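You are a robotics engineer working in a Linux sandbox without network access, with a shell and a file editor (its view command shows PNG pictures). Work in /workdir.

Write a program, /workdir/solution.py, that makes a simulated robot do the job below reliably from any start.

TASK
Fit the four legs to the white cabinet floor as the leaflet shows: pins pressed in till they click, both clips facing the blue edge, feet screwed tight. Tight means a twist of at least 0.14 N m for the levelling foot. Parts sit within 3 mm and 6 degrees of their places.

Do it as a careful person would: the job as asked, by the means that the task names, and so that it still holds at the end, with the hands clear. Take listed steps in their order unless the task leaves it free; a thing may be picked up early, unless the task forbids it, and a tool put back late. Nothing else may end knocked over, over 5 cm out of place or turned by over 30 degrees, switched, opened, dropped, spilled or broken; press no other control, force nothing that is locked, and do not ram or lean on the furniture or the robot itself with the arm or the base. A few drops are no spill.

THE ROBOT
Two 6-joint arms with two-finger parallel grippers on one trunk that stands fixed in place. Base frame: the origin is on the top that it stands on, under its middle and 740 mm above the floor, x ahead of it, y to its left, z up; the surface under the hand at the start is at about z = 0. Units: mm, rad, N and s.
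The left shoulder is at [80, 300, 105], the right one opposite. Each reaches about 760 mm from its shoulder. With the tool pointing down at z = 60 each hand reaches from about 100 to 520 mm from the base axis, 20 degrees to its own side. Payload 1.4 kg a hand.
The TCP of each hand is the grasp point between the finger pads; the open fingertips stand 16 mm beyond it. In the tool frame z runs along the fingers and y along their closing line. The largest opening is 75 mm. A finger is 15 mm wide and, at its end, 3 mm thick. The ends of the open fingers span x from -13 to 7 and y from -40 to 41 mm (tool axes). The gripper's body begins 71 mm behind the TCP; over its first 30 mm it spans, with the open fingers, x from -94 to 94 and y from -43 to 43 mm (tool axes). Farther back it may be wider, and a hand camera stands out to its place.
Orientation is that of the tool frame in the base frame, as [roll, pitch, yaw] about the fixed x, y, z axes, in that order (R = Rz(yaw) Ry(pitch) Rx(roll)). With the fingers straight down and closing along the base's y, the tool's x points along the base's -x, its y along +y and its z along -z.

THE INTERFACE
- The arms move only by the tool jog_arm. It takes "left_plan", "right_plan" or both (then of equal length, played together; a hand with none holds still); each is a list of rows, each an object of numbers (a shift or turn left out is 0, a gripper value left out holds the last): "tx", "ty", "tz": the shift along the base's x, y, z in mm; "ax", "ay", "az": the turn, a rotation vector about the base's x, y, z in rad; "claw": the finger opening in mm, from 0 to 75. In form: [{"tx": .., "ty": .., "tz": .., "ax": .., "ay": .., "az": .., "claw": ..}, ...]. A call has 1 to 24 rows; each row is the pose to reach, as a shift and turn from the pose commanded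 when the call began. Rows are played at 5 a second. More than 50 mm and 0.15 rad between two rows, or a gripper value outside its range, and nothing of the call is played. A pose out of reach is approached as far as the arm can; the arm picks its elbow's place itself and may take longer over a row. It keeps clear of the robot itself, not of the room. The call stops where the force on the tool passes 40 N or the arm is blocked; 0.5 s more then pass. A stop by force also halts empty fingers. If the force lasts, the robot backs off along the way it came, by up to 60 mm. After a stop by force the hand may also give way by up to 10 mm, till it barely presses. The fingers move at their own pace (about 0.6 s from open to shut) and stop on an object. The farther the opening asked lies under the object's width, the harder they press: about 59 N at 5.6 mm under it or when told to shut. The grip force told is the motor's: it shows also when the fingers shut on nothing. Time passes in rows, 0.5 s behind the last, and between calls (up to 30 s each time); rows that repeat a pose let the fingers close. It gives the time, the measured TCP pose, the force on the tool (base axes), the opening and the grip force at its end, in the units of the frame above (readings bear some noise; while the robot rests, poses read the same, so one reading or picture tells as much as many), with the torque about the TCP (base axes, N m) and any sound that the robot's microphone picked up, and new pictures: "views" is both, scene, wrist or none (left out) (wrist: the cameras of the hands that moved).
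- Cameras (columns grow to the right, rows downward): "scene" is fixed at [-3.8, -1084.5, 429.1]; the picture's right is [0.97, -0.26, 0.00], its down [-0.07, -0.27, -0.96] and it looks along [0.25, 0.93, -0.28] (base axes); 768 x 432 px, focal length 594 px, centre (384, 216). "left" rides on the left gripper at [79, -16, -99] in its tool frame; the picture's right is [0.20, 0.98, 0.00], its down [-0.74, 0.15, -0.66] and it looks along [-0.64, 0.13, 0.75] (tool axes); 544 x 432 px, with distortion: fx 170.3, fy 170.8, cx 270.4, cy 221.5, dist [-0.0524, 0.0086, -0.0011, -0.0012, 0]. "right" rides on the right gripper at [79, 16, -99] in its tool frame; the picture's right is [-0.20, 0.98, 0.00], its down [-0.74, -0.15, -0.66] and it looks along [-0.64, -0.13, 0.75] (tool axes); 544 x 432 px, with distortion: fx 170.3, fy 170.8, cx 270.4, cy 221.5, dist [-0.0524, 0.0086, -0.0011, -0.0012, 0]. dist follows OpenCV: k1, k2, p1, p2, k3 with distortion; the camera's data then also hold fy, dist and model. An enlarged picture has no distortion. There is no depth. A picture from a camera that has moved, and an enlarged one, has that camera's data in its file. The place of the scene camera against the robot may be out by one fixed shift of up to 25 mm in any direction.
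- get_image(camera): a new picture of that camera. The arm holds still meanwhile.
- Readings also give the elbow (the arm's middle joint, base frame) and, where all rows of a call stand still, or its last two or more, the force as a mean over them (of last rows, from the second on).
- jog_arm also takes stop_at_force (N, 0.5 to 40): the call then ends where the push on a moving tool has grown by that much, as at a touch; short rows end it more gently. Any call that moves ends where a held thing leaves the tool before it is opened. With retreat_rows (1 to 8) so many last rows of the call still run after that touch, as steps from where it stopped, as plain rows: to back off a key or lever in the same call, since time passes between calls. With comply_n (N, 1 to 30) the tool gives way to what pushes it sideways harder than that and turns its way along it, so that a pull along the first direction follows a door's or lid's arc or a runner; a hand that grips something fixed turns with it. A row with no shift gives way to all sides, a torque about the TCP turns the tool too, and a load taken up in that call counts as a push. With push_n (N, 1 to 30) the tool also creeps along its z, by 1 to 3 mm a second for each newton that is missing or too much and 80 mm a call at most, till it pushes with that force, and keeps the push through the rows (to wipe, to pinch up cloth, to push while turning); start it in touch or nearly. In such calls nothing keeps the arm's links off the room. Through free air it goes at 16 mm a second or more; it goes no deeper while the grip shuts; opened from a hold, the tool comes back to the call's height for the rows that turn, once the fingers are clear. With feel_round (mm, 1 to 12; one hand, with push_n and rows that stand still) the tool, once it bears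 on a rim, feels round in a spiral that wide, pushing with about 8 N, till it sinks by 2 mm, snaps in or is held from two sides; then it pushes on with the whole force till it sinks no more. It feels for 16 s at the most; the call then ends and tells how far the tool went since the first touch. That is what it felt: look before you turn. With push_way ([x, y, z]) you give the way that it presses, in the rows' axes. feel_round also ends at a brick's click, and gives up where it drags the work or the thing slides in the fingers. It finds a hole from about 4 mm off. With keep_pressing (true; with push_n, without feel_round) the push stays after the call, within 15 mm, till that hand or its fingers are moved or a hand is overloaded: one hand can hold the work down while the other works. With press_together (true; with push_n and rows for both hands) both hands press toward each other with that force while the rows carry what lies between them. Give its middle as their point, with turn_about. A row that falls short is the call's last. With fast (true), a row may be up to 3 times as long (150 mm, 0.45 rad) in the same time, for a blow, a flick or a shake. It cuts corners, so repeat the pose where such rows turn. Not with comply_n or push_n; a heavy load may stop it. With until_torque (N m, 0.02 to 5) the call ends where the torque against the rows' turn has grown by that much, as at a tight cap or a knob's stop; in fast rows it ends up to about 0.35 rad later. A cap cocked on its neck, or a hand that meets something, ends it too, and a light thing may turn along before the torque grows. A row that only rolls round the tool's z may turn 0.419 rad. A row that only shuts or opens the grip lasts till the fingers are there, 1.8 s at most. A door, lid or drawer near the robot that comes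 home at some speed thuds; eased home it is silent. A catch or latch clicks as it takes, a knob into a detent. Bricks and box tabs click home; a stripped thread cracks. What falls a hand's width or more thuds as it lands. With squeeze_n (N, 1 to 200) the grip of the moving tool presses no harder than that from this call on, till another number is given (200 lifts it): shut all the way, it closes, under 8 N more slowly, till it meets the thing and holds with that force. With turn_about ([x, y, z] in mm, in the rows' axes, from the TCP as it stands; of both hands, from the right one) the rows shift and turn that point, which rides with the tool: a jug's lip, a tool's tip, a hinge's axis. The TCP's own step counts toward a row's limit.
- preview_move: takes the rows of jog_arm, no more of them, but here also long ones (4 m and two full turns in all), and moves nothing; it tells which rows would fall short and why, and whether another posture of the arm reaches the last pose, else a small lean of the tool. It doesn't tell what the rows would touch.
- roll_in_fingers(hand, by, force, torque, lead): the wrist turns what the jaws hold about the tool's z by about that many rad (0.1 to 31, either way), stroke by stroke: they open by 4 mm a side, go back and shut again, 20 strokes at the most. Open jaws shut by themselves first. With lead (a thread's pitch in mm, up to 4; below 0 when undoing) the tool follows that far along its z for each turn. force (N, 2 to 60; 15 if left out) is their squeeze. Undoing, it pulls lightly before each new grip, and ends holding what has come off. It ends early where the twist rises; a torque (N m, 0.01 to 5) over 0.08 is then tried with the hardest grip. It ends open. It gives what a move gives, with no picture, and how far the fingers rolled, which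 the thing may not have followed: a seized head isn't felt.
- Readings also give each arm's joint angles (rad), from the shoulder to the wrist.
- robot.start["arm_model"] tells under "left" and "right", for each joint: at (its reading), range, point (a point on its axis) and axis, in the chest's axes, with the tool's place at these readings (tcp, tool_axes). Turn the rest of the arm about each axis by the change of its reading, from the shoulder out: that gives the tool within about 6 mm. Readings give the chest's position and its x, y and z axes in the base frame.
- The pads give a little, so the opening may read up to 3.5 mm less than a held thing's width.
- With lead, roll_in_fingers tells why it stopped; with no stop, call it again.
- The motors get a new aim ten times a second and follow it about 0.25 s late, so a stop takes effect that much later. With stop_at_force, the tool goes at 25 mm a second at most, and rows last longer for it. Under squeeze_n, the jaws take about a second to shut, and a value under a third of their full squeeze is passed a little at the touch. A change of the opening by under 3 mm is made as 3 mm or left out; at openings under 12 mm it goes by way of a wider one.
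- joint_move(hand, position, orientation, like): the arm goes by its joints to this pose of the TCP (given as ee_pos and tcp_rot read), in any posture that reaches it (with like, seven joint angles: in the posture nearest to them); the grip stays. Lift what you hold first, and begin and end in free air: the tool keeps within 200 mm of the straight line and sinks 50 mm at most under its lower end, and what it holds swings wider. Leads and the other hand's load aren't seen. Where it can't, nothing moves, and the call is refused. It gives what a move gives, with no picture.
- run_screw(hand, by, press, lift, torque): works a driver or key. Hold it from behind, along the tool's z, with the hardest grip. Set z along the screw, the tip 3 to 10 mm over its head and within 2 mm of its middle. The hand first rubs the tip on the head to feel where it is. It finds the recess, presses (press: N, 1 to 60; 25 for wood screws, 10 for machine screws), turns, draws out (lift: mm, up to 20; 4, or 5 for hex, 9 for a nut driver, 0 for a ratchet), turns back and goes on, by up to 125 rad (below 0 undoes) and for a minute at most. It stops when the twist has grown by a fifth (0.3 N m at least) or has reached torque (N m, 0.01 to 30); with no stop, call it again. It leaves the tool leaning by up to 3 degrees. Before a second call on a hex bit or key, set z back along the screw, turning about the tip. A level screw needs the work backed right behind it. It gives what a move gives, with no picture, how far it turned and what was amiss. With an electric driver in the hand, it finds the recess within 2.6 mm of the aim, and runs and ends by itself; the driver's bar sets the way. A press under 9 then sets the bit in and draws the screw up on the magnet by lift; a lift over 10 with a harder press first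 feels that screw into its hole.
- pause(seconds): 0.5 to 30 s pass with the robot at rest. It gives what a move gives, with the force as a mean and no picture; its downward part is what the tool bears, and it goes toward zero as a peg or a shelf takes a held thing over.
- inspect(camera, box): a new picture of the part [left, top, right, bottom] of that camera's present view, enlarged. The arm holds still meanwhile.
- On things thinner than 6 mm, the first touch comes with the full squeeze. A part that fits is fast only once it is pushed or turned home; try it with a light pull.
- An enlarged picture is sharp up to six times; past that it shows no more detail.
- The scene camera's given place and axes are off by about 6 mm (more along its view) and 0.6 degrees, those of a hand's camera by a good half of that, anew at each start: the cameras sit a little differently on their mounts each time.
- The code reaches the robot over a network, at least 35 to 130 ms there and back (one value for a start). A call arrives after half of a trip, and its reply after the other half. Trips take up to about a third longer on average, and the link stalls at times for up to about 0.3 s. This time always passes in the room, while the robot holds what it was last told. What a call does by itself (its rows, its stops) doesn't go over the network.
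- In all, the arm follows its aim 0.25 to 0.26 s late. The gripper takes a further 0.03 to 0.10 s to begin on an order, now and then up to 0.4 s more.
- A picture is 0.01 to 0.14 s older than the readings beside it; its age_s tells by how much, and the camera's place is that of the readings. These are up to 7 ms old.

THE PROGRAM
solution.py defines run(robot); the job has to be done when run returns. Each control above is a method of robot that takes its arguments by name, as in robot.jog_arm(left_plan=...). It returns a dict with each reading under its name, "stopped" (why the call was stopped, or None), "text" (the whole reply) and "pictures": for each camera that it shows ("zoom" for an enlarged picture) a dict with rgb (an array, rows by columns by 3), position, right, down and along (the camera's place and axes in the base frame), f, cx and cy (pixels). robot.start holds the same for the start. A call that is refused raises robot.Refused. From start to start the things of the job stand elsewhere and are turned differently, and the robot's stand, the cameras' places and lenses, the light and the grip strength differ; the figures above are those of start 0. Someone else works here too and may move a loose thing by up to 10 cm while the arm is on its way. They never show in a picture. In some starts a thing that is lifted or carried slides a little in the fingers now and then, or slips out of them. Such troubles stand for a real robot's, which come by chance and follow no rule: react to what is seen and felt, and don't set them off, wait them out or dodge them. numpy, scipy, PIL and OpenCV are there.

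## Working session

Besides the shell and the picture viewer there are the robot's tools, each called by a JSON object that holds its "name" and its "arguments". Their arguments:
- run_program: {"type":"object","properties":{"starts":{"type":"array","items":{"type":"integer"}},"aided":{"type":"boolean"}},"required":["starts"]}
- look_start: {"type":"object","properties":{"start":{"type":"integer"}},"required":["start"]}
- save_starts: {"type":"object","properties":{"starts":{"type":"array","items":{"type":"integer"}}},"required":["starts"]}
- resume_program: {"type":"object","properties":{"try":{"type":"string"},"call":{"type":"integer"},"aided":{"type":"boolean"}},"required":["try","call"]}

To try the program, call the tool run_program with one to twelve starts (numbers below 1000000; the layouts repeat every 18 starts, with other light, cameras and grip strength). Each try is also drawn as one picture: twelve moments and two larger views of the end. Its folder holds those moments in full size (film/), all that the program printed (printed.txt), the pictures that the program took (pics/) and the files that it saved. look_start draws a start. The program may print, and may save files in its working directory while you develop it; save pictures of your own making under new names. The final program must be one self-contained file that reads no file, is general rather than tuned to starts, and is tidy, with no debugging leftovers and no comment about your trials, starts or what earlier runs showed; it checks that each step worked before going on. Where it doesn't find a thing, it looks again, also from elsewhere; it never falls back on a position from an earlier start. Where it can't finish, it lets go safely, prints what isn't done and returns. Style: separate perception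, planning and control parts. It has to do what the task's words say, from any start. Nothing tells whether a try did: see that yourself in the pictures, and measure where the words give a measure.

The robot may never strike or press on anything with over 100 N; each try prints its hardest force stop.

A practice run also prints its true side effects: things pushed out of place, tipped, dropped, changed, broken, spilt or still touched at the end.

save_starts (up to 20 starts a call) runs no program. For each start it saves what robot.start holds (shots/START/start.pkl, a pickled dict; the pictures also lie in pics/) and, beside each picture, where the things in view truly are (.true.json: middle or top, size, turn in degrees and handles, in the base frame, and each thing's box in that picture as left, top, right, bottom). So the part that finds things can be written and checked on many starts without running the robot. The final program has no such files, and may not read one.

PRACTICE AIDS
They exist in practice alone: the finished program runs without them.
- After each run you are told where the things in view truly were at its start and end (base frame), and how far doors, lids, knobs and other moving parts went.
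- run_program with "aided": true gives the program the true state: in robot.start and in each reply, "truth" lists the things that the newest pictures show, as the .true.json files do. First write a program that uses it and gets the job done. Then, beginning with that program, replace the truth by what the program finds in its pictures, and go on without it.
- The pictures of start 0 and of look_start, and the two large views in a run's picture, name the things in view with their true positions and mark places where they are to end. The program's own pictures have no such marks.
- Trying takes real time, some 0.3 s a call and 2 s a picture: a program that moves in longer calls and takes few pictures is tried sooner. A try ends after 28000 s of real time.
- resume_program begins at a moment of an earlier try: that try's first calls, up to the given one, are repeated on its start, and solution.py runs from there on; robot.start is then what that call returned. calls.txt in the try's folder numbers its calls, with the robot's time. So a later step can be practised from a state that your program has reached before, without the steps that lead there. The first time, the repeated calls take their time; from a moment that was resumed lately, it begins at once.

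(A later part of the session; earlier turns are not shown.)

```bash
cd /workdir; cat src/30_vision.py src/40_scene.py
```

```text
# ======================================================================================
# Perception
# ======================================================================================

class View:
    """A picture of a hand's camera, with that camera's true pose."""

    def __init__(self, picture, kinematics, q):
        self.kinematics, self.q = kinematics, q
        self.image = picture["rgb"]
        self.size = np.array(self.image.shape[1::-1])
        self.focal = np.array([picture["f"], picture.get("fy", picture["f"])])
        self.centre = np.array([picture["cx"], picture["cy"]]) - 0.5
        self.lens = np.array(picture.get("dist", np.zeros(5)), float)
        self.hidden = np.zeros(self.image.shape[:2], np.uint8)
        self.colours = None
        self.relocate()

    def relocate(self):
        """Work out the camera's pose from the arm's newest calibration."""
        self.hand = self.kinematics.true_pose(self.q)
        self.camera = self.hand @ self.kinematics.mount

    def distance(self, frame):
        return length(frame[..., :3, 3] - self.camera[:3, 3])

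    def project(self, points):
        local = (points - self.camera[:3, 3]) @ self.camera[:3, :3]
        depth = np.maximum(local[..., 2], 0.3 * length(local) + 1e-6)
        x, y = local[..., 0] / depth, local[..., 1] / depth
        k1, k2, p1, p2 = self.lens[:4]
        r2 = x * x + y * y
        gain = 1 + k1 * r2 + k2 * r2 * r2
        return self.centre + self.focal * np.stack([x * gain + 2 * p1 * x * y + p2 * (r2 + 2 * x * x),
                                                    y * gain + p1 * (r2 + 2 * y * y) + 2 * p2 * x * y], -1)

    def scale(self, point):
        """Pixels per mm at the point."""
        return self.focal[0] / max(30.0, (point - self.camera[:3, 3]) @ self.camera[:3, 2])

    def ahead(self, points):
        return unit(points - self.camera[:3, 3]) @ self.camera[:3, 2] > 0.3

    def without(self, things, margin):
        """The view less the pixels that these (frame, convex pieces) cover, and margin mm around them."""
        view = copy.copy(self)
        view.hidden = self.hidden.copy()
        for frame, hulls in things:
            for hull in hulls:
                points = carry(frame, hull)
                points = ((points[:, None] + points) / 2).reshape(-1, 3) if len(hull) <= 8 else points
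                if self.ahead(points).any():
                    outline = cv2.convexHull(np.round(self.project(points)).astype(np.int32))
                    cv2.fillPoly(view.hidden, [outline], 1)
                    cv2.polylines(view.hidden, [outline], True, 1, 1 + int(2 * margin * self.scale(points.mean(0))))
        return view

    def shows(self, pixels, border=4):
        inside = ((pixels > border) & (pixels < self.size - 1 - border)).all(-1)
        return inside & (self.at(self.hidden, pixels) == 0)

    def at(self, layer, pixels):
        index = np.clip(pixels + 0.5, 0, self.size - 1).astype(int)
        return layer[index[..., 1], index[..., 0]]

    def outline(self, shape, frame):
        """The shape's edges that should show: points in its frame, pixels, normals, and whether these point to dark."""
        points, tangents, darker = shape.contours(carry(inverse(frame), self.camera[None, :3, 3])[0])
        pixels = self.project(carry(frame, points))
        run = unit(self.project(carry(frame, points + 0.1 * tangents)) - pixels)
        normals = np.c_[-run[:, 1], run[:, 0]]
        sign = np.sign(((self.project(carry(frame, points + 0.1 * darker)) - pixels) * normals).sum(1))
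        normals[sign < 0] *= -1
        keep = self.shows(pixels)
        return points[keep], pixels[keep], normals[keep], sign[keep] != 0

    def edges(self, pixels, normals, signed, reach):
        """How far along each normal the best edge lies, and how distinct it is (0 to 1)."""
        steps = np.arange(-reach - 2.5, reach + 2.51, 0.5)
        image, colours = self.image.astype(np.float32), 0
        for aside in (-1, 0, 1):
            grid = (pixels + aside * normals[:, ::-1] * [-1, 1])[:, None] + steps[:, None] * normals[:, None]
            colours = colours + cv2.remap(image, grid.astype(np.float32), None, cv2.INTER_LINEAR,
                                          borderMode=cv2.BORDER_REPLICATE) / 3
        slope = 2 * gaussian_filter1d(colours, 1.5, axis=1, order=1)[:, 4:-4]
        strength = np.where(signed[:, None], np.maximum(-slope[..., 0], 0), np.sqrt((slope ** 2).mean(-1)))
        before, middle, after = strength[:, :-2], strength[:, 1:-1], strength[:, 2:]
        contrast = middle / (colours.mean(-1)[:, 5:-5] + 30)
        peaks = contrast * ((middle >= before) & (middle > after))
        best = (np.sqrt(peaks) * np.exp(-0.5 * (steps[5:-5] / reach) ** 2)).argmax(1)
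        row = np.arange(len(best))
        a, b, c = before[row, best], middle[row, best], after[row, best]
        offset = steps[5:-5][best] + np.clip(0.25 * (a - c) / np.minimum(a - 2 * b + c, -1e-6), -0.5, 0.5)
        return offset, np.clip((peaks[row, best] - 0.02) / 0.08, 0, 1)

    def scores(self, shape, frame, candidates, blur):
        """How well the shape's outline lies on edges (0 to 1) for poses near the frame; blur is in mm."""
        points, _, normals, _ = self.outline(shape, frame)
        if len(points) < 12:
            return np.zeros(len(candidates))
        width = max(1.0, blur * self.scale(frame[:3, 3]))
        smooth = cv2.GaussianBlur(np.log(self.image.astype(np.float32) + 30), None, width)
        slopes = np.stack([cv2.Sobel(smooth, -1, 1, 0), cv2.Sobel(smooth, -1, 0, 1)], -1) * width / 8
        slopes[self.hidden > 0] = 0
        tensor = np.einsum("...ca,...cb->...ab", slopes, slopes) / 3
        every = max(1, len(points) // 120)
        seen, normals = self.at(tensor, self.project(carry(candidates, points[::every]))), normals[::every]
        across = np.einsum("...pab,pa,pb->...p", seen, normals, normals)
        along = np.maximum(seen[..., 0, 0] + seen[..., 1, 1] - across, 0)
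        return np.sqrt(np.clip((np.sqrt(np.abs(across)) - np.sqrt(along)) / 0.15, 0, 1)).mean(-1)


class Fit:
    """A shape's pose, fitted to the edges of some views. spread: its prior root covariance, as steps of nudged()."""

    def __init__(self, shape, views, prior, spread, start=None, reaches=(4, 3, 2, 1.5, 1.5)):
        self.frame = prior if start is None else start
        stiffness = np.linalg.inv(spread @ spread.T)
        self.support, self.count, self.information = 0.0, 0, np.zeros((6, 6))
        for reach in reaches:
            found = [self._matches(shape, view, reach) for view in views]
            jac, miss, weight = (np.concatenate(column) for column in zip(*found))
            if len(miss) < 12:
                self.support, self.count = 0.0, 0
                break
            step, off, width = np.zeros(6), difference(self.frame, prior), max(0.45, reach / 4)
            for _ in range(4):
                trust = weight / (1 + ((miss - jac @ step) / width) ** 2) ** 1.5
                self.information = (jac.T * trust) @ jac / (1.5 * width) ** 2
                step = np.linalg.solve(self.information + stiffness,
                                       (jac.T * trust) @ miss / (1.5 * width) ** 2 - stiffness @ off)
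            self.frame = nudged(self.frame, step)
            agree = np.minimum(1, 2 * weight) * (np.abs(miss - jac @ step) < 0.8)
            self.support, self.count = agree.mean(), agree.sum()
        self.doubt = np.sqrt(np.diag(np.linalg.inv(self.information + stiffness)))

    def _matches(self, shape, view, reach):
        points, pixels, normals, signed = view.outline(shape, self.frame)
        if not len(points):
            return np.zeros((0, 6)), np.zeros(0), np.zeros(0)
        miss, weight = view.edges(pixels, normals, signed, reach)
        moved = np.stack([view.project(carry(nudged(self.frame, 0.01 * e), points)) for e in np.eye(6)], -1)
        return ((moved - pixels[..., None]) * normals[..., None]).sum(1) / 0.01, miss, weight


def spread(shift, tilt, yaw=0.01, axes=np.eye(3)):
    """Root covariance of a pose: mm along the axes, degrees about the first two and about the third."""
    out = np.zeros((6, 6))
    out[:3, :3] = axes * shift
    out[3:, 3:] = axes * np.radians(np.r_[np.broadcast_to(tilt, 2), yaw]) * LEVER
    return out


def around(frame, ways, step=0.8):
    """The poses on a grid about the frame; each of the ways is a step of nudged() that reaches to the grid's end."""
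    lines = [np.linspace(-1, 1, 1 + 2 * int(np.ceil(length(way[:3]) / step + length(way[3:]) / 6)))
             for way in ways]
    steps = np.stack(np.meshgrid(*lines), -1).reshape(-1, len(ways)) @ np.array(ways)
    return pose(turn(steps[:, 3:] / LEVER) @ frame[:3, :3], frame[:3, 3] + steps[:, :3])


def locate(shape, view, prior, doubt, ways, tries=3):
    """The best of several fits, begun at the likeliest poses of a grid about the prior."""
    candidates = around(prior, ways)
    scores, fits = view.scores(shape, prior, candidates, 0.45), []
    for _ in range(tries):
        start = candidates[scores.argmax()]
        fits.append(Fit(shape, [view], prior, doubt, start))
        scores[length(difference(candidates, start) * [1, 1, 1, 0.2, 0.2, 0.2]) < 1.3] = -1
    return max(fits, key=lambda fit: fit.count)


def colour_classes(image):
    """What each pixel of a wide picture looks like; the grey gripper at its lower edge gives the white balance."""
    light = np.log(cv2.GaussianBlur(image.astype(np.float32), None, 0.7) + 4)
    tint = np.stack([light[..., 1] - light[..., 0], light[..., 1] - light[..., 2]], -1)
    rows, columns = image.shape[:2]
    tint -= np.median(tint[-rows // 8:, columns * 4 // 9:columns * 5 // 9].reshape(-1, 2), 0)
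    cool, warm, light = tint[..., 0], tint[..., 1], light.mean(-1)
    green = (cool > 0.06) & (warm > 0.04) & (warm < 0.45)
    light -= np.percentile(light[green], 60) if green.sum() > 2000 else np.median(light)
    plain = (np.abs(cool) < 0.16) & (np.abs(warm) < 0.25)
    return np.select([(warm > 0.85) & (cool > -0.35), (cool > 0.2) & (warm < 0), green & (light > -0.85),
                      light < -0.55, plain & (light > 0.25), plain],
                     [YELLOW, BLUE, GREEN, DARK, WHITE, GREY], OTHER).astype(np.uint8)


def likeness(views, patches, frames):
    """How well the colours seen agree with a thing's patches (0 to 1), for each of the frames."""
    if len(frames) > 4000:
        return np.concatenate([likeness(views, patches, half) for half in np.array_split(frames, 2)])
    total = np.ones(len(frames))
    for points, colours in patches:
        agree, seen, points = 0.0, 0.0, carry(frames, points)
        for view in views:
            pixels = view.project(points)
            shows = view.shows(pixels, 1)
            agree = agree + (shows & (view.at(view.colours, pixels) & colours > 0)).mean(-1)
            seen = seen + shows.mean(-1)
        total *= agree / (seen + 0.15)
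    return total ** (1 / len(patches))


def likeliest(views, patches, frames):
    scores = likeness(views, patches, frames)
    return frames[scores.argmax()], scores.max()


def table_grid(low, high, step, yaws=0.0):
    grid = lattice(np.arange(low[0], high[0] + 0.1, step), np.arange(low[1], high[1] + 0.1, step), yaws)
    return upright(grid * [1, 1, 0], grid[:, 2])


def find_board(view, near=None):
    """The cabinet floor in one wide picture, sought all over the table unless it is known to be near a pose."""
    reaches = (12, 8, 5, 3, 2, 2)
    if near is None:
        eye, reaches = view.camera[:2, 3], (25, 17) + reaches
        near, score = likeliest([view], BOARD.patches, table_grid(eye - 480, eye + 480, 24, np.arange(24) * np.pi / 12))
        if score < 0.4:
            return None
        frames = near @ table_grid((-24, -24), (24, 24), 6, np.radians(np.arange(-9, 10, 3)))
        near = likeliest([view], BOARD.patches, frames)[0]
    fit = Fit(BOARD, [view], near, spread(25, 4, 5), reaches=reaches)
    return fit if fit.support > 0.7 and fit.count > 90 and fit.doubt.max() < 2.5 else None


def find_leaflet(views, board):
    """The leaflet, which faces the robot from behind the floor."""
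    frames = upright(board[:3, 3]) @ table_grid((140, -240), (300, 240), 12, np.radians(np.arange(-20, 21, 4)))
    best = likeliest(views, LEAFLET.patches, frames)[0]
    frames = best @ table_grid((-12, -20), (12, 20), 4, np.radians(np.arange(-4, 5)))
    best = likeliest(views, LEAFLET.patches, frames)[0]
    return Fit(LEAFLET, views, best, spread([5, 5, 0.1], [0.01, 1], 1.5, best[:3, :3]), reaches=(4, 3, 2)).frame


def find_standing(kind, view, near, reach):
    """A part that stands within reach mm of a pose."""
    turns = [np.r_[0, 0, 0, UP * LEVER * 0.2]] if kind is CLIP else []
    return locate(PIN_HEAD if kind is PIN else kind.shape, view, near,
                  spread([reach, reach, 1.5], 0.5, 8 if turns else 0.01), list(np.eye(6)[:2] * reach) + turns)


def find_on_leg(kind, view, near):
    """A round part on a leg's axis, at about the height of a pose."""
    return locate(PIN_HEAD if kind is PIN else kind.shape, view, near, spread([2.5, 2.5, 8], 1),
                  list(np.eye(6)[:3] * [[2.4], [2.4], [10]]))


def find_clip_on_leg(view, near):
    """A clip on a leg's axis, at any turn if it doesn't show at that of the pose."""
    def at(angle):
        return locate(CLIP.shape, view, near @ upright(np.zeros(3), angle), spread([1, 1, 4], 1, 12),
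                      [np.eye(6)[2] * 4, np.eye(6)[5] * LEVER * 0.3])

    fit = at(0.0)
    return fit if fit.support > 0.55 else max(map(at, np.radians(np.arange(0, 360, 30))), key=lambda fit: fit.support)


def find_held(kind, view, grip, reach):
    """A part between the fingers, within reach mm of where grip (its pose in the tool frame) has it."""
    axes = view.hand[:3, :3]
    ways = [np.r_[axis * far, 0, 0, 0] for axis, far in zip(axes.T, (reach, 1.5, reach))]
    doubt = spread([reach, 1.5, reach], 1, 3 if kind is CLIP else 0.01, (view.hand @ grip)[:3, :3])
    doubt[:3, :3] = axes * [reach, 1.5, reach]
    doubt = np.c_[doubt, np.r_[0, 0, 0, axes[:, 1] * np.radians(reach / 2) * LEVER]]
    return locate(kind.shape, view, view.hand @ grip, doubt, ways)


def sighting(view, fit):
    """A fit of the floor as evidence on the arm: its pose in the camera, and a weight for steps away from it."""
    lever = np.eye(6)
    lever[:3, 3:] = np.cross(fit.frame[:3, 3] - view.camera[:3, 3], np.eye(3)) / LEVER
    covariance = np.linalg.inv(fit.information + 1e-4 * np.eye(6)) + 0.4 ** 2 * lever @ lever.T
    return view.q, inverse(view.camera) @ fit.frame, np.linalg.inv(np.linalg.cholesky(covariance))


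def calibrate(kinematics, sightings, board, board_known):
    """Fit the arm's errors to its sightings of the floor. Returns the floor's pose and the worst misfit."""
    q, seen, weights = map(np.array, zip(*sightings))
    count = len(kinematics.errors)

    def placed(x):
        return upright([x[-3], x[-2], 0], x[-1] / LEVER)

    def residual(x):
        kinematics.set_errors(x[:count])
        miss = difference(kinematics.true_pose(q) @ kinematics.mount @ seen, placed(x))
        return np.r_[(weights @ miss[..., None]).ravel(), (x[:count] - kinematics.EXPECTED) / kinematics.SPREAD,
                     (x[count:] - first[count:]) * (10.0 if board_known else 1e-3)]

    first = np.r_[kinematics.errors, board[:2, 3], yaw_of(board) * LEVER]
    best = gauss_newton(residual, first, 4)
    return placed(best), np.abs(residual(best)[:6 * len(q)]).max()


@dataclass(eq=False)
class Part:
    kind: Kind
    frame: np.ndarray

    @property
    def place(self):
        return self.frame[:3, 3]

    @property
    def solid(self):
        return self.frame, self.kind.shape.hulls

    @property
    def posts(self):
        """Upright cylinders (x, y, radius, top) that contain the part."""
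        tops = [(radius, (0, 0, top)) for radius, _, top in self.kind.shape.solids]
        tops += [(4.5, (-28, y, 13)) for y in np.linspace(-18, 18, 6) if self.kind is CLIP]
        return [(x, y, radius, z) for radius, top in tops for x, y, z in carry(self.frame, np.array([top]))]


class Ground:
    """The table from above: where it was seen bare, and where something stands that isn't known."""

    LOW, CELL, SIZE = np.array([-200.0, -900.0]), 4.0, (250, 450)
    POINTS = lattice(LOW[0] + CELL * np.arange(SIZE[0]), LOW[1] + CELL * np.arange(SIZE[1]), 0)

    def __init__(self, views, earlier=None):
        bare, seen = np.zeros((2, len(self.POINTS)), bool) if earlier is None else earlier.copy()
        for view in views:
            pixels = view.project(self.POINTS)
            shows = view.shows(pixels, 1) & view.ahead(self.POINTS)
            seen |= shows
            bare |= shows & (view.at(view.colours, pixels) == GREEN)
        self.record, self.bare = np.array([bare, seen]), bare.reshape(self.SIZE)
        strange = cv2.morphologyEx((seen & ~bare).reshape(self.SIZE).astype(np.uint8), cv2.MORPH_OPEN, np.ones((4, 4)))
        self.depth = self.CELL * (distance_transform_edt(strange) - distance_transform_edt(1 - strange))

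    def at(self, layer, points):
        index = np.clip((points[..., :2] - self.LOW) / self.CELL + 0.5, 0, np.subtract(self.SIZE, 1)).astype(int)
        return layer[index[..., 0], index[..., 1]]


class Scene:
    """What is known of the things on the table."""

    TALLEST = 80.0  # of what lies about, apart from leaflets

    def __init__(self, bases):
        self.bases = bases
        self.board = self.leaflet = self.ground = self.earlier = None
        self.loose, self.racks = [], []
        self.shunned = []  # the hand's poses in which the present step has gone wrong
        self.fitted = [{} for _ in HOLES]  # for each leg, the height of each kind of part on it

    def on_leg(self, hole, height):
        return self.board @ pose(position=HOLES[hole] + UP * height)

    def leg(self, hole):
        return [Part(kind, self.on_leg(hole, height)) for kind, height in self.fitted[hole].items()]

    def parts(self, but_leg=None):
        return self.loose + [part for hole in range(len(HOLES)) if hole != but_leg for part in self.leg(hole)]

    def open_holes(self, kind):
        return [hole for hole in kind.holes if kind not in self.fitted[hole]]

    def lacking(self, kind):
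        return len(self.open_holes(kind)) - sum(part.kind is kind for part in self.loose)

    def add(self, part):
        self.loose.append(part)
        if part.kind is PIN:
            self.racks.append(part.place * [1, 1, 0])

    def over_board(self, points):
        return (np.abs(carry(inverse(self.board), points)[:, :2]) < BOARD_HALF).all(1)

    def fixtures(self):
        """The known things besides the floor and the parts, as (frame, convex pieces)."""
        plate, rack = box_corners((-38, -102, 0), (38, 102, 15)), np.vstack([ring(RACK_RADIUS, z) for z in (0, RACK_TOP)])
        return ([(self.leaflet, LEAFLET.hulls)] + [(upright([*base, 0]), [plate]) for base in self.bases]
                + [(upright(place), [rack]) for place in self.racks])

    def map_ground(self, views):
        known = self.fixtures() + [(self.board, BOARD.hulls)] + [part.solid for part in self.parts()]
        self.ground = Ground([view.without(known, 6) for view in views], self.earlier)

    def unhidden(self, view, frame, but=None, but_leg=None):
        """The view less the parts that stand nearer to the camera than the frame."""
        def far(place):
            return length(place[:2] - view.camera[:2, 3])

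        return view.without([part.solid for part in self.parts(but_leg)
                             if part is not but and far(part.place) < far(frame[:3, 3])], 2)

    def has_room(self, part):
        return all(length(part.place[:2] - other.place[:2]) > 0.9 * (part.kind.shape.radius + other.kind.shape.radius)
                   for other in self.parts())

    def in_plain_view(self, view, part, within):
        clear = self.unhidden(view, part.frame, but=part)
        return view.distance(part.frame) < within and clear.shows(clear.project(carry(part.frame, part.kind.bounds(2))), 15).all()

    def looks_right(self, view, part):
        frames = part.frame @ table_grid((-4, -4), (4, 4), 2)
        return likeliest([self.unhidden(view, part.frame, but=part)], part.kind.patches, frames)[1] > 0.6

    def proposals(self, views, kind):
        """Places where the colours hint at one more part of a kind, as (score, frame), the likeliest first."""
        views = [view.without([part.solid for part in self.parts()], 1.5) for view in views]
        ground = Ground(views)
        points = Ground.POINTS[length(Ground.POINTS - self.board[:3, 3]) < 470]
        on_board = self.over_board(points)
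        clear = ground.bare | self.over_board(Ground.POINTS).reshape(Ground.SIZE)
        roomy = ground.at(cv2.blur(clear.astype(np.float32), (27, 27)), points)
        near_something = ground.at(cv2.erode(ground.bare.astype(np.uint8), np.ones((11, 11))), points) == 0
        keep = (roomy > 0.3) & near_something
        for part in self.parts():
            keep &= length(points[:, :2] - part.place[:2]) > 0.9 * (part.kind.shape.radius + kind.shape.radius)
        frames = upright(points[keep] + np.outer(np.where(on_board[keep], BOARD_TOP, kind.rest), UP))
        scores = likeness(views, kind.patches, frames) * np.minimum(1, 0.4 + roomy[keep])
        scores -= np.maximum(0, length(points[keep] - self.board[:3, 3]) - 330) / 700
        found = []
        while len(frames) and scores.max() > 0.4 and len(found) < 8:
            found.append((scores.max(), frames[scores.argmax()]))
            scores[length(frames[:, :2, 3] - found[-1][1][:2, 3]) < 1.5 * kind.shape.radius + 8] = 0
        return found
```

```bash
cd /workdir; cat src/50_planning.py src/60_control.py
```

```text
# ======================================================================================
# Planning
# ======================================================================================

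YAWS = np.radians(np.arange(0, 360, 10))
LEANS = np.radians([0, 10, 20, 30, 38])
OPENING = 18.0  # of the fingers beyond a part's width
HOVER = 13.0  # of a held part over the leg while both are looked at
CLIP_LEAD = np.radians(4)  # by which a clip is set ahead, as turning the foot drags it round a little
CLIP_TOLERANCE = np.radians(3)
WIDEST = 75.0  # opening of the fingers
STRADDLE = 85.0  # from the hand at a clip up to where it is clear of the foot
BACK_OFF = 35.0  # of the open hand along the tool, before and after a grip


def backed(hand, far):
    return shifted(hand, -far * hand[..., :3, 2])


def polar_pose(kinematics, azimuth, radius, height, lean, yaw=0.0):
    place = np.r_[kinematics.base + radius * np.array([np.cos(azimuth), np.sin(azimuth)]), height]
    return pose(hand_axes(azimuth + yaw, lean), place)


def lookout(kinematics, azimuth):
    """The joints of a folded arm that looks out over the table, well above all that stands on it."""
    return kinematics.solve(polar_pose(kinematics, azimuth, 190, 200, np.radians(20)))[0]


def parked(kinematics):
    return lookout(kinematics, np.radians(40) * kinematics.sign)


class Space:
    """The room that one hand has, with its opening and what it holds, among the things of the scene."""

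    def __init__(self, scene, kinematics, other, gap, held=None, but=None, but_leg=None):
        self.scene, self.kinematics = scene, kinematics
        self.cloud = hand_cloud(gap, kinematics.sign)
        if held is not None:
            points = carry(held.frame, np.vstack(held.kind.shape.hulls + [np.zeros(3)]))
            self.cloud = np.vstack([self.cloud, np.c_[points, np.zeros(len(points))]])
        posts = [post for part in scene.parts(but_leg) if part is not but for post in part.posts]
        posts += [(*place[:2], RACK_RADIUS, RACK_TOP) for place in scene.racks]
        posts += [(*base + (0, side), 45, 15) for base in scene.bases for side in (-70, 0, 70)]
        posts += [(*np.mean(scene.bases, 0) * [0.1, 1], 60, 600), (*other.base, 70, 600)]
        posts += [(*other.true_pose(parked(other))[:2, 3], 105, 600)]
        self.posts = np.array(posts, np.float32)

    def distance(self, points):
        """From points to the nearest thing; all things count as solid down to the table."""
        scene, z = self.scene, points[..., 2]
        if scene.ground is None:
            out = z - scene.TALLEST
        else:
            depth = scene.ground.at(scene.ground.depth, points)
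            out = np.minimum(z, np.maximum(-depth, z - np.clip(1.5 * depth, scene.TALLEST, 140)))
        if scene.board is not None:
            local = np.abs(carry(inverse(scene.board), points))
            out = np.minimum(out, np.maximum(local[..., :2].max(-1) - BOARD_HALF - 1, z - BOARD_TOP))
        if scene.leaflet is not None:
            local = carry(inverse(scene.leaflet), points)
            before = local @ unit(np.cross(LEAFLET.SLOPE, [0, 1, 0]))
            out = np.minimum(out, np.max([before, np.abs(local[..., 1]) - LEAFLET.HALF, z - LEAFLET.SLOPE[2]], 0))
        x, y, z = np.moveaxis(points, -1, 0).astype(np.float32)
        for px, py, radius, top in self.posts:
            if x.min() - 90 < px + radius and px - radius < x.max() + 90 and y.min() - 90 < py + radius \
                    and py - radius < y.max() + 90:
                out = np.minimum(out, np.maximum(np.hypot(x - px, y - py) - radius, z - top))
        return out

    def clearance(self, q):
        """The least gap to things and to the robot's own body, for each row of joint readings."""
        links = self.kinematics.true_links(q)
        joints, hand = self.kinematics.joint_lines(links)[0], links[:, 5] @ self.kinematics.tool
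        out = (self.distance(carry(hand, self.cloud[:, :3])) - self.cloud[:, 3]).min(1)
        forearm = np.stack([joints[:, 3], (joints[:, 2] + joints[:, 3]) / 2], 1)
        camera = carry(hand, np.array([[79, -21 * self.kinematics.sign, -128]]))
        bulk = carry(hand, np.array([[0, -35, 10], [0, 35, 10], [-60, -45, -60], [-60, 45, -60], [0, -45, -70],
                                     [0, 45, -70], [-44, 0, -150]]))
        foot, shoulder, elbow = joints[:, None, 0] * [1, 1, 0], joints[:, None, 1], joints[:, None, 2]
        return np.min([out, self.distance(forearm).min(1) - 45, gap_to_segment(camera, shoulder, elbow)[:, 0] - 68,
                       gap_to_segment(bulk, shoulder, elbow).min(1) - 56,
                       gap_to_segment(bulk, foot, foot + 43 * UP).min(1) - 90], 0)

    def cost(self, stages, wanted, least, push=0.0):
        """For each column of poses to be taken in turn: how awkward it is (infinite if it can't be), and its joints.

        In the first of the poses the hand has to push down with the given force.
        """
        q, room = self.kinematics.solve(np.array(stages))
        room[0] = np.minimum(room[0], self.kinematics.room(q[0] + self.kinematics.strain(q[0], push, PAD)))
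        room = np.where(np.ptp(q, axis=0).max(-1) < 1, room.min(0), -1)
        out, able = np.full(len(room), np.inf), room > 0
        if able.any():
            clear = np.min([self.clearance(stage[able]) for stage in q], 0)
            out[able] = np.where(clear < least, np.inf, 6 * np.maximum(0, 1 - clear / wanted) ** 2
                                 + np.maximum(0, 1 - room[able] / 0.15) ** 2 + 0.05 * np.abs(q[0, able, 5]))
        for hand in self.scene.shunned:
            out += 3 * np.exp(-np.min([length(difference(stage, hand)) for stage in stages], 0) / 60)
        return out, q

    def travel(self, a, b):
        """Roughly how far the hand goes between joint readings."""
        return length((a - b) * [330, 330, 280, 190, 190, 100])

    def route(self, start, goal):
        """Joint readings to pass from start to goal, with as much room as can be had; None if there is no way."""
        nodes = np.vstack([start, goal, self._raised(start), self._raised(goal), self._aloft(start, goal)])
        clear = self.clearance(nodes)
        span = self.travel(nodes[:, None], nodes) + 25
        worst = {}
        for margin in (20, 12, 6):
            def short(q):
                allowed = [clear[i] - 1.5 + 0.25 * np.maximum(0, self.travel(q, nodes[i]) - 50) for i in (0, 1)]
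                return (np.minimum(margin, np.min(allowed, 0)) - self.clearance(q)).max()

            usable = np.array([i < 2 or short(nodes[i:i + 1]) <= 0 for i in range(len(nodes))])
            graph = span * np.outer(usable, usable)
            for _ in range(150):
                before = dijkstra(graph, indices=1, return_predecessors=True)[1]
                if before[0] < 0:
                    break
                way = [0]
                while way[-1] != 1:
                    way.append(before[way[-1]])
                for a, b in zip(way, way[1:]):
                    if (a, b, margin) not in worst:
                        worst[a, b, margin] = short(np.linspace(nodes[a], nodes[b], int(span[a, b] / 8)))
                    if worst[a, b, margin] > 0:
                        graph[a, b] = graph[b, a] = 0
                        break
                else:
                    return nodes[way]
        return None

    def _raised(self, q):
        hand = self.kinematics.true_pose(q)
        poses = [backed(hand, far) for far in (25, 50, 90, 130)]
        for rise, lean in itertools.product((25, 50, 80, 115), (0, 0.3)):
            poses.append(shifted(hand, UP * rise) @ pose(turn([0, -lean, 0])))
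        joints, room = self.kinematics.solve(np.array(poses))
        return joints[(room > 0) & (np.abs(joints - q).max(1) < 1.2)]

    def _aloft(self, start, goal):
        poses = []
        for q in start, (start + goal) / 2, goal:
            azimuth = q[0] * self.kinematics.axes[0, 2]
            twist = wrapped(yaw_of(self.kinematics.true_pose(q) @ pose(TOOL_DOWN)) - azimuth)
            poses += [polar_pose(self.kinematics, azimuth, radius, height, 0.4, share * twist)
                      for radius, height in ((220, 200), (330, 170)) for share in (0, 0.5, 1)]
        joints, room = self.kinematics.solve(np.array(poses))
        return joints[room > 0]

    def rows(self, way, pace):
        """A route cut into rows, which are shorter where things are near; the hand halts at the corners."""
        rows = []
        for a, b in zip(way, way[1:]):
            fine = np.linspace(a, b, int(self.travel(a, b) / 8) + 2)
            steps = self.travel(fine[0], fine[1]) / np.clip(1.2 * self.clearance(fine), 10, pace)
            spent = np.r_[0, np.cumsum(steps[1:])] + 1e-9 * np.arange(len(fine))
            marks = np.linspace(0, spent[-1], int(np.ceil(spent[-1])) + 1)[1:]
            rows += list(a + np.interp(marks, spent, np.linspace(0, 1, len(fine)))[:, None] * (b - a)) + [b]
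        return np.array(rows[:-1])


def viewpoint(space, point, height, near, yaws=YAWS[::2]):
    """The joints, near the given ones, that point the tool at a place from the given height."""
    grid = lattice(yaws, LEANS, (height, height + 25))
    hands = backed(pose(hand_axes(grid[:, 0], grid[:, 1]), point), ((grid[:, 2] - point[2]) / np.cos(grid[:, 1]))[:, None])
    cost, q = space.cost([hands], 30, 10)
    cost += 2 * grid[:, 1] + (grid[:, 2] - height) / 50 + space.travel(q[0], near) / 200
    return q[0, cost.argmin()] if np.isfinite(cost.min()) else None


def calibration_poses(space):
    """Joints for looking at the floor in varied postures."""
    kinematics = space.kinematics
    for x, y, z, yaw, lean in ((-30, 40, 140, 0, 10), (-40, 30, 120, 70, 0), (-40, 30, 120, -70, 0), (0, 0, 130, 0, 25),
                               (-60, 100, 125, 0, -5)):
        place = space.scene.board[:3, 3] + (x, y * kinematics.sign, z)
        azimuth = np.arctan2(*(place[:2] - kinematics.base)[::-1])
        cost, q = space.cost([pose(hand_axes(azimuth + np.radians(yaw), np.radians(lean) + LEANS), place)], 30, 12)
        if np.isfinite(cost).any():
            yield q[0, np.isfinite(cost).argmax()]


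def search_places(scene):
    """Places about the floor from which to look for parts."""
    return list(scene.board[:3, 3] + lattice((-30, 90, -150), (230, -230, 0), 0))


@dataclass(eq=False)
class Grasp:
    """A way to hold a kind of part. A clip's plate is then turned by twist from the camera's side."""
    kind: Kind
    lean: float
    twist: float = 0.0

    @property
    def on_plate(self):
        """Whether one finger lies on a clip's plate."""
        return abs(np.sin(self.twist)) > 0.9

    @property
    def awkwardness(self):
        return 3 * max(self.lean, -2 * self.lean) + 0.5 * abs(np.sin(self.twist))

    @property
    def width(self):
        return self.kind.width + (CLIP_FACE - CLIP.width / 2) * self.on_plate

    @property
    def gap(self):
        return self.width + OPENING

    @property
    def grip(self):
        """The part's pose in the tool frame."""
        axes = hand_axes(self.twist, self.lean)
        lowest = 8 * np.cos(self.lean) + 7 * abs(np.sin(self.lean))
        middle = [(self.kind.width - self.width) / 2, 0, max(self.kind.hold, lowest + 3.5)]
        return inverse(pose(axes, middle - axes @ PAD))


def grasps(kind):
    twists = np.radians((0, -20, 20, 90, 180, 270) if kind is CLIP else (0,))
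    return [Grasp(kind, lean, twist) for lean in np.r_[LEANS, np.radians([-6, -14, 46])] for twist in twists]


def hand_poses(kind, grip, frame):
    """The hand's poses that put a held part upright at a frame: any turn will do for round parts."""
    return upright(frame[:3, 3], yaw_of(frame) + (np.zeros(1) if kind is CLIP else YAWS)) @ inverse(grip)


def plan_pick(space, grasp, frame):
    """The least awkward pose of the hand at a standing part, as (cost, pose)."""
    hands = hand_poses(grasp.kind, grasp.grip, frame)
    cost = space.cost([hands, backed(hands, BACK_OFF / 2), backed(hands, BACK_OFF), shifted(hands, 20 * UP)], 14, 2.5)[0]
    return cost.min(), hands[cost.argmin()]


def hover_pose(kind, grip, hand):
    """From the hand with the part home, the pose above it in which the camera sees the mouth past the part."""
    hand = shifted(hand, UP * (kind.clear + HOVER - (hand @ grip)[..., 2, 3].mean()))
    eye = carry(hand, np.array([[79.0, 0, -99]]))[..., 0, :] - (hand @ grip)[..., :3, 3]
    rise = kind.clear + HOVER - (kind.host.seat + kind.host.shape.height if kind.host else BOARD_TOP)
    aside, above = length(eye[..., :2]), eye[..., 2] + rise
    solids = [(CLIP_FACE, 0, 0)] if kind is CLIP else kind.shape.solids
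    shadow = np.min([(aside * (low + rise) - radius * above) / np.maximum(above - low - rise, 1)
                     for radius, low, _ in solids], 0)
    return shifted(hand, -unit(eye * [1, 1, 0]) * np.maximum(0, 11 - shadow)[..., None])


def plan_fit(space, kind, grip, hole):
    """The least awkward pose of the hand with the part home on a leg, as (cost, pose)."""
    hands = hand_poses(kind, grip, space.scene.on_leg(hole, THREAD_START if kind is FOOT else kind.seat))
    hover = hover_pose(kind, grip, hands)
    above = pose(hands[:, :3, :3], np.c_[hands[:, :2, 3], hover[:, 2, 3] + 6])
    cost = space.cost([hands, above, hover, backed(hands, BACK_OFF)], 14, 3, 30 if kind is PIN else 8)[0]
    return cost.min(), hands[cost.argmin()]


def plan_strokes(space, hole):
    """How to turn a foot: (cost, grip, first yaw, angle of a clockwise stroke)."""
    best = (np.inf, None, 0.0, 0.0)
    step, place = YAWS[1], space.scene.on_leg(hole, FOOT.seat)
    for grasp in grasps(FOOT):
        hands = hand_poses(FOOT, grasp.grip, upright(place[:3, 3]))
        cost, q = space.cost([hands, shifted(hands, UP * 11), backed(shifted(hands, UP * 10), 25)], 10, 6, 33)
        joined = np.isfinite(cost) & np.isfinite(np.roll(cost, 1)) & (np.abs(q[0] - np.roll(q[0], 1, 0)).max(1) < 0.5)
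        for first in range(len(YAWS)):
            count = np.argmin(np.r_[joined[first - np.arange(18)], False])
            if count >= 4:
                total = 12 / count + 1.3 * grasp.awkwardness + cost[first - np.arange(count + 1)].mean()
                best = min(best, (total, grasp.grip, YAWS[first], count * step), key=lambda plan: plan[0])
    return best


def plan_press(space, point):
    """The least awkward pose of the hand with its fingertips on a point, as (cost, pose)."""
    grid = lattice(YAWS, LEANS)
    hands = backed(pose(hand_axes(grid[:, 0], grid[:, 1]), point), FINGERTIPS[2])
    cost = space.cost([hands, backed(hands, BACK_OFF)], 14, 3, 37)[0] + 6 * grid[:, 1]
    return cost.min(), hands[cost.argmin()]


def plan_drag(space, leg, begin, end):
    """How to turn a clip between two yaws with the inner face of one open finger on its plate.

    Returns (cost, the hand's pose in the frame of the leg turned with the clip).
    """
    grid = lattice((-np.pi / 2, np.pi / 2), LEANS)
    axes = hand_axes(grid[:, 0], grid[:, 1])
    holds = pose(axes, [WIDEST / 2 - CLIP_FACE, 0, CLIP.seat + 9] - axes @ PAD)
    hands = [upright(leg[:3, 3], yaw) @ holds for yaw in (begin, end)]
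    cost = space.cost(hands + [shifted(hand, UP * STRADDLE) for hand in hands], 14, 3)[0] + 4 * grid[:, 1]
    return cost.min(), holds[cost.argmin()]


# ======================================================================================
# Control
# ======================================================================================

class Setback(Exception):
    """A step did not work."""


class Slip(Setback):
    """The held part has left the fingers."""


class Arm:
    """One arm with its camera. Its joints give like springs, so their aim is kept apart from their reading."""

    PLAY = np.radians([0.15, 0.33, 0.3, 0.3, 0.28, 0.2])  # by which friction holds each joint short of its aim
    ROW_KEYS = ("tx", "ty", "tz", "ax", "ay", "az")

    def __init__(self, robot, side):
        self.robot, self.side = robot, side
        self.kinematics = Kinematics(robot.start, side)
        self.wide_picture = robot.start["pictures"][side]
        self._read(robot.start)
        self.aim, self.lead, self.push = self.q, np.zeros(6), 0.0
        self.held, self.shut, self.sounds = None, False, ""

    @property
    def hand(self):
        return self.kinematics.true_pose(self.q)

    @property
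    def load(self):
        """The held part's pose on the table."""
        return self.hand @ self.held.frame

    def _read(self, reply):
        axes = Rotation.from_euler("xyz", reply[f"{self.side}_tcp_rot"]).as_matrix()
        rough = np.array(reply[f"{self.side}_joint angles"])[Kinematics.JOINTS]
        self.q = self.kinematics.toward(rough, pose(axes, reply[f"{self.side}_ee_pos"]))[0]
        self.gap = reply[f"{self.side}_finger_gap"]

    def _view(self, picture):
        view = View(picture, self.kinematics, self.q)
        return view.without([(view.hand, hand_hulls(self.gap))], 0.6)

    def look(self):
        view = self._view(self.robot.get_image(camera=self.side)["pictures"][self.side])
        view.colours = colour_classes(view.image)
        return view

    def zoom(self, points):
        """An enlarged view that takes in the points."""
        wide = View(self.wide_picture, self.kinematics, self.q)
        pixels = wide.project(points)
        half = np.clip((np.ptp(pixels, axis=0) / [2.5, 2]).max() + 2, 36, 200) * np.array([1.25, 1])
        middle = np.clip((pixels.min(0) + pixels.max(0)) / 2, half, wide.size - half)
        box = np.round(np.r_[middle - half, middle + half]).astype(int).tolist()
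        return self._view(self.robot.inspect(camera=self.side, box=box)["pictures"]["zoom"])

    def _jog(self, aims, claw=None, **options):
        """Play aims for the joints. Returns why the robot stopped, if it did."""
        aims = np.vstack([self.aim, aims])
        poses = self.kinematics.read_pose(aims)
        longest = np.array([45, 0.14 * LEVER]) * (3 if options.get("fast") else 1)
        counts = (length(difference(poses[1:], poses[:-1]).reshape(-1, 2, 3)) / longest).max(1) + 1
        aims = np.vstack([np.linspace(a, b, int(count) + 1)[1:] for a, b, count in zip(aims, aims[1:], counts)])
        for batch in np.array_split(aims, 1 + (len(aims) - 1) // 24):
            steps = difference(self.kinematics.read_pose(batch), self.kinematics.read_pose(self.aim))
            rows = [dict(zip(self.ROW_KEYS, step.tolist())) for step in steps / np.repeat([1, LEVER], 3)]
            if claw is not None:
                rows[0]["claw"], self.shut = float(np.clip(claw, 0, WIDEST)), claw == 0
            reply = self.robot.jog_arm(**{f"{self.side}_plan": rows}, **options)
            self._read(reply)
            self.aim = batch[-1]
            self.sounds += str(reply.get("heard") or "")
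            halted = reply["stopped"] or next((key for key in reply if "out of reach" in key), None)
            if halted:
                self.take_bearings()
            if self.held and self.gap < self.held.kind.width - 8:
                name, self.held = self.held.kind.name, None
                raise Slip(f"a {name} slipped out of the fingers")
            if halted:
                return halted
        return None

    def take_bearings(self):
        """After a stop, and with nothing pressing on the hand, its aim is where it stands."""
        self.aim, self.lead, self.push = self.q, np.zeros(6), 0.0

    def follow(self, rows, push=0.0, **options):
        """Pass through rows of joint readings, while the downward push of the tool changes to the given one."""
        point = self.held.place if self.held else PAD
        pushes, aims = np.linspace(self.push, push, len(rows) + 1)[1:], []
        for before, q, force in zip(np.vstack([self.q, rows]), rows, pushes):
            self.lead = np.clip(self.lead + 10 * (q - before), -self.PLAY, self.PLAY)
            aims.append(q + self.lead + self.kinematics.strain(q, force, point))
        self.push = push
        return self._jog(aims + aims[-1:], **options)

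    def through(self, hands, push=0.0, **options):
        q, room = self.kinematics.solve(np.array(hands))
        if room.min() < -0.02:
            raise Setback("a pose is out of reach")
        return self.follow(q, push, **options)

    def line(self, hand, push=0.0, step=10.0, **options):
        start = self.hand
        change = difference(hand, start)
        count = int(max(length(change) / step, abs(push - self.push) / 8)) + 1
        return self.through([nudged(start, change * (i + 1) / count) for i in range(count)], push, **options)

    def expect_free(self, halted, hand):
        """Check that a move through free air arrived, and let go of any drift in the reckoning of the aim."""
        if halted or length(difference(hand, self.hand)) > 12:
            self.take_bearings()
            raise Setback(f"the {self.side} hand met something ({halted or 'it fell short'})")
        self.aim = (self.aim + self.q + self.lead) / 2

    def travel(self, rows, claw=None):
        self.expect_free(self.follow(rows, claw=claw), self.kinematics.true_pose(rows[-1]))

    def move(self, hand, **options):
        self.expect_free(self.line(hand, **options), hand)

    def settle(self, hand, point, tolerance):
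        """Correct the hand's pose till a point of the tool is level with its place to within the tolerance."""
        for _ in range(4):
            miss = carry(self.hand, point[None])[0] - carry(hand, point[None])[0]
            if length(miss * [1, 1, 0.5]) < tolerance and length(difference(hand, self.hand)[3:]) < 3:
                break
            self.move(hand)

    def set_fingers(self, gap):
        self._jog([self.aim], claw=gap)

    def relax(self):
        """Stop pushing and stay."""
        if self.push:
            self.line(self.hand)
```

```bash
cd /workdir; sed -n 1,270p src/70_job.py
```

```text
class Job:
    """The steps of the leaflet, each checked before the next."""

    SUPPORT = 0.45  # the share of an outline that must lie on edges for a part to count as seen
    PATIENCE = 7  # tries at one step before giving up
    TWIST = 0.19  # N m, at which a stroke on a foot ends
    PACE = 0.14, 0.35  # rad in a row, as a foot is turned and as the open hand goes back

    def __init__(self, robot):
        self.arms = Arm(robot, "left"), Arm(robot, "right")
        self.scene = Scene(np.array([arm.kinematics.base for arm in self.arms]))
        self.arm, self.ready, self.views = self.arms[0], [], []
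        self.taken_from = self.lost_at = None
        far_first = range(len(HOLES))[::-1]
        self.steps = [("fit", kind, hole) for kind in KINDS for hole in far_first if hole in kind.holes]
        self.steps += [("straighten", CLIP, hole) for hole in CLIP.holes]

    # ---- getting about

    def space(self, arm=None, gap=None, **what):
        arm = arm or self.arm
        other = self.arms[arm is self.arms[0]]
        return Space(self.scene, arm.kinematics, other.kinematics, arm.gap if gap is None else gap, **what)

    def go(self, q, gap=None):
        space = self.space(gap=gap, held=self.arm.held)
        way = space.route(self.arm.q, q)
        if way is None:
            raise Setback("there is no free way")
        self.arm.travel(space.rows(way, 25 if self.arm.held else 40), gap)

    def go_to(self, hand, gap=None):
        self.go(self.arm.kinematics.solve(hand)[0], gap)

    def use(self, arm):
        """Only one arm works at a time; the other is parked."""
        if arm is not self.arm:
            self.go(parked(self.arm.kinematics))
            self.arm = arm

    def look_down_on(self, place, near=None, height=125.0):
        """Go above a place and take a wide picture."""
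        arm = self.arm
        q = viewpoint(self.space(held=arm.held), place, height, arm.q if near is None else near)
        if q is None:
            raise Setback("a place can't be looked at")
        self.go(q)
        return self.look()

    def visit(self, place):
        """Look down on a place with the arm that is better placed for it."""
        for arm in sorted(self.ready, key=lambda arm: length(place[:2] - arm.kinematics.base) - 200 * (arm is self.arm)):
            if viewpoint(self.space(arm), place, 125, arm.q) is not None:
                self.use(arm)
                break
        return self.look_down_on(place)

    def look(self):
        self.views.append(self.arm.look())
        return self.views[-1]

    def handiest(self, plan, gap, hole):
        """Take up the arm whose plan for a leg costs least. Returns the rest of that plan."""
        plans = [(plan(self.space(arm, gap, but_leg=hole)), arm) for arm in self.ready]
        (cost, *rest), arm = min(plans, key=lambda each: each[0][0] + 0.5 * (each[1] is not self.arm))
        if np.isinf(cost):
            raise Setback("no hand can get at the leg")
        self.use(arm)
        return rest

    # ---- finding things

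    def survey(self):
        for arm in self.arms:
            self.arm = arm
            self.go(parked(arm.kinematics))
        self.calibrate(self.arms[0], np.radians([45, 90, 0, -45]))
        self.scene.leaflet = find_leaflet(self.views, self.scene.board)
        if length(self.scene.board[:2, 3] - self.arms[1].kinematics.base) < 570:
            self.calibrate(self.arms[1], np.radians([-40, 0, 45]))
        self.scene.map_ground(self.views)

    def calibrate(self, arm, azimuths):
        """Look around with an arm, and learn its errors from the way that it sees the floor."""
        self.use(arm)
        scene, sightings = self.scene, []

        def sight(q):
            self.go(q)
            view = self.look()
            fit = sightings and find_board(view, scene.board) or find_board(view)
            if fit:
                sightings.append(sighting(view, fit))
                scene.board, misfit = calibrate(arm.kinematics, sightings,
                                                fit.frame if scene.board is None else scene.board, bool(self.ready))
                for view in self.views:
                    view.relocate()

        for azimuth in azimuths:
            sight(lookout(arm.kinematics, azimuth))
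        if scene.board is None:
            raise Setback("the cabinet floor was not found")
        scene.leaflet = find_leaflet(self.views, scene.board)
        for q in calibration_poses(self.space()):
            sight(q)
        if len(sightings) < 4:
            raise Setback("the cabinet floor was not seen well")
        self.ready.append(arm)

    def refind_board(self):
        scene = self.scene
        view = self.look_down_on(scene.board[:3, 3] * [1, 1, 0], height=170)
        held = [(self.arm.load, self.arm.held.kind.shape.hulls)] if self.arm.held else []
        view = view.without([part.solid for part in scene.parts()] + held, 3)
        fit = find_board(view, scene.board) or find_board(view)
        if fit and length(difference(fit.frame, scene.board)[[0, 1, 5]]) > 4:
            scene.board = upright(fit.frame[:3, 3] * [1, 1, 0], yaw_of(fit.frame))

    def measure(self, part, reach):
        """Find a standing part near where it should be, in an enlarged picture. Returns whether it is there."""
        kind = part.kind
        view = self.arm.zoom(carry(part.frame, kind.bounds(reach + 4)))
        fit = find_standing(kind, self.scene.unhidden(view, part.frame, but=part), part.frame, reach)
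        if fit.support < self.SUPPORT or fit.count < 50:
            return False
        part.frame = upright(fit.frame[:3, 3], yaw_of(fit.frame))
        return True

    def examine(self, kind, frame):
        """Take a closer look at a place where a part may stand."""
        view = self.views[-1]
        if view.kinematics is not self.arm.kinematics or length(view.q - self.arm.q) > 0.01 \
                or not self.scene.in_plain_view(view, Part(kind, frame), 290):
            view = self.visit(frame[:3, 3])
        views = [view.without([part.solid for part in self.scene.parts()], 1.5)
                 for view in [view] + sorted(self.views, key=lambda view: view.distance(frame))[:5]]
        frame, score = likeliest(views, kind.patches, frame @ table_grid((-10, -10), (10, 10), 2))
        if kind is CLIP:
            frame = likeliest(views[:1], CLIP_PLATE, frame @ table_grid((0, 0), (0, 0), 1, np.radians(np.arange(0, 360, 5))))[0]
        part = Part(kind, frame)
        if score > 0.4 and self.measure(part, 9) and self.scene.has_room(part):
            self.scene.add(part)

    def take_stock(self):
        """Find all the parts that are still to be fitted."""
        scene = self.scene
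        if not any(scene.lacking(kind) > 0 for kind in KINDS):
            return
        for place in [self.lost_at] + search_places(scene):
            if place is not None:
                try:
                    self.visit(place)
                except Setback:
                    continue
            for kind in TUBE, SOCKET, FOOT, PIN, CLIP:
                for _, frame in scene.proposals(self.views, kind) if scene.lacking(kind) > 0 else []:
                    if scene.lacking(kind) > 0 and scene.has_room(Part(kind, frame)):
                        try:
                            self.examine(kind, frame)
                        except Setback:
                            continue
            scene.map_ground(self.views)
            if not any(scene.lacking(kind) > 0 for kind in KINDS):
                break

    def check_surroundings(self, view):
        """Make sure that the parts in view still stand where they stood."""
        for part in list(self.scene.loose):
            if self.scene.in_plain_view(view, part, 300) and not self.scene.looks_right(view, part) \
                    and not self.measure(part, 7):
                self.lose(part)

    def lose(self, part):
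        self.scene.loose.remove(part)
        self.begin_search(part.place)
        raise Setback(f"a {part.kind.name} is gone from its place")

    def begin_search(self, place):
        """Something has gone astray near a place, so the pictures taken so far are out of date."""
        self.scene.earlier, self.views, self.lost_at = self.scene.ground.record, [], place * [1, 1, 0]

    # ---- taking a part

    def choose(self, kind, hole):
        """The arm, part and grasp that serve a leg with the least awkwardness."""
        options = []
        for arm, grasp in itertools.product(self.ready, grasps(kind)):
            cost = plan_fit(self.space(arm, grasp.gap, but_leg=hole), kind, grasp.grip, hole)[0]
            cost += grasp.awkwardness + 0.3 * (arm is not self.arm)
            for part in self.scene.loose if np.isfinite(cost) else []:
                if part.kind is kind:
                    pick = plan_pick(self.space(arm, grasp.gap, but=part), grasp, part.frame)[0]
                    options.append((cost + pick, arm, part, grasp))
        best = min(options, key=lambda option: option[0], default=[np.inf])
        if np.isinf(best[0]):
            raise Setback(f"no {kind.name} can be brought to its place")
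        return best[1:]

    def pick(self, arm, part, grasp):
        self.use(arm)
        hand = plan_pick(self.space(gap=grasp.gap, but=part), grasp, part.frame)[1]
        self.check_surroundings(self.look_down_on(part.place, arm.kinematics.solve(hand)[0]))
        self.go_to(backed(hand, BACK_OFF), grasp.gap)
        before = part.frame
        if not self.measure(part, 6):
            self.lose(part)
        hand = part.frame @ inverse(before) @ hand
        arm.move(hand)
        arm.settle(hand, PAD, 1.0)
        grip = inverse(arm.hand) @ part.frame
        grip[1, 3] = grasp.grip[1, 3]
        arm.set_fingers(0)
        if not -4 < arm.gap - grasp.width < 1.5:
            arm.set_fingers(grasp.gap)
            arm.move(backed(hand, BACK_OFF))
            raise Setback(f"the grip on a {part.kind.name} missed")
        self.scene.loose.remove(part)
        arm.held, self.taken_from = Part(part.kind, grip), hand
        arm.move(shifted(hand, 22 * UP), step=7)

    def put_back(self):
        """Set the held part down where it was taken."""
        arm, hand = self.arm, self.taken_from
        self.go_to(shifted(hand, 22 * UP))
        arm.line(shifted(hand, 4 * UP), step=5)
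        arm.line(hand, 3)
        part = Part(arm.held.kind, upright(arm.load[:3, 3] * [1, 1, 0] + UP * arm.held.kind.rest, yaw_of(arm.load)))
        self.let_go()
        self.scene.loose.append(part)

    # ---- putting a part on its leg

    def see_held(self, view):
        arm = self.arm
        for reach in 3, 9, 15:
            fit = find_held(arm.held.kind, view, arm.held.frame, reach)
            if fit.support > self.SUPPORT + 0.1:
                break
        if fit.support < self.SUPPORT:
            raise Setback(f"the {arm.held.kind.name} was not seen in the fingers")
        arm.held.frame = inverse(view.hand) @ fit.frame

    def line_up(self, hole):
        """Measure the held part and the mouth that it goes into. Returns the leg's frame at the table's height."""
        arm, scene, kind = self.arm, self.scene, self.arm.held.kind
        shape, height = (kind.host.shape, kind.host.seat) if kind.host else (HOLE, 0.0)
        prior, mouth = scene.on_leg(hole, height), UP * (kind.entry - height)
        around_mouth = carry(prior, ring(34 if kind.host is SOCKET else 22, mouth[2]))
        view = arm.zoom(np.vstack([carry(arm.load, kind.bounds(5)), around_mouth]))
        self.see_held(view)
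        others = [part.solid for part in scene.leg(hole) if part.kind is not kind.host]
        view = scene.unhidden(view, prior, but_leg=hole).without(others + [(arm.load, kind.shape.hulls)], 1)
        host = locate(shape, view, prior, spread([4, 4, 1 if kind.host else 0.4], 0.5), np.eye(6)[:2] * 6)
        if host.support < self.SUPPORT or host.count < 30:
            self.refind_board()
            raise Setback(f"the place for the {kind.name} was not seen")
        return upright(carry(host.frame, mouth[None])[0] - UP * kind.entry, yaw_of(scene.board))

    def over(self, leg, height):
        """The hand's pose that has the held part upright on a leg's axis."""
        held = self.arm.held
        yaw = yaw_of(leg) + CLIP_LEAD if held.kind is CLIP else yaw_of(self.arm.load)
        return upright(leg[:3, 3] + UP * height, yaw) @ inverse(held.frame)

    def height(self, leg):
        return self.arm.load[2, 3] - leg[2, 3]

    def enter(self, hole):
```

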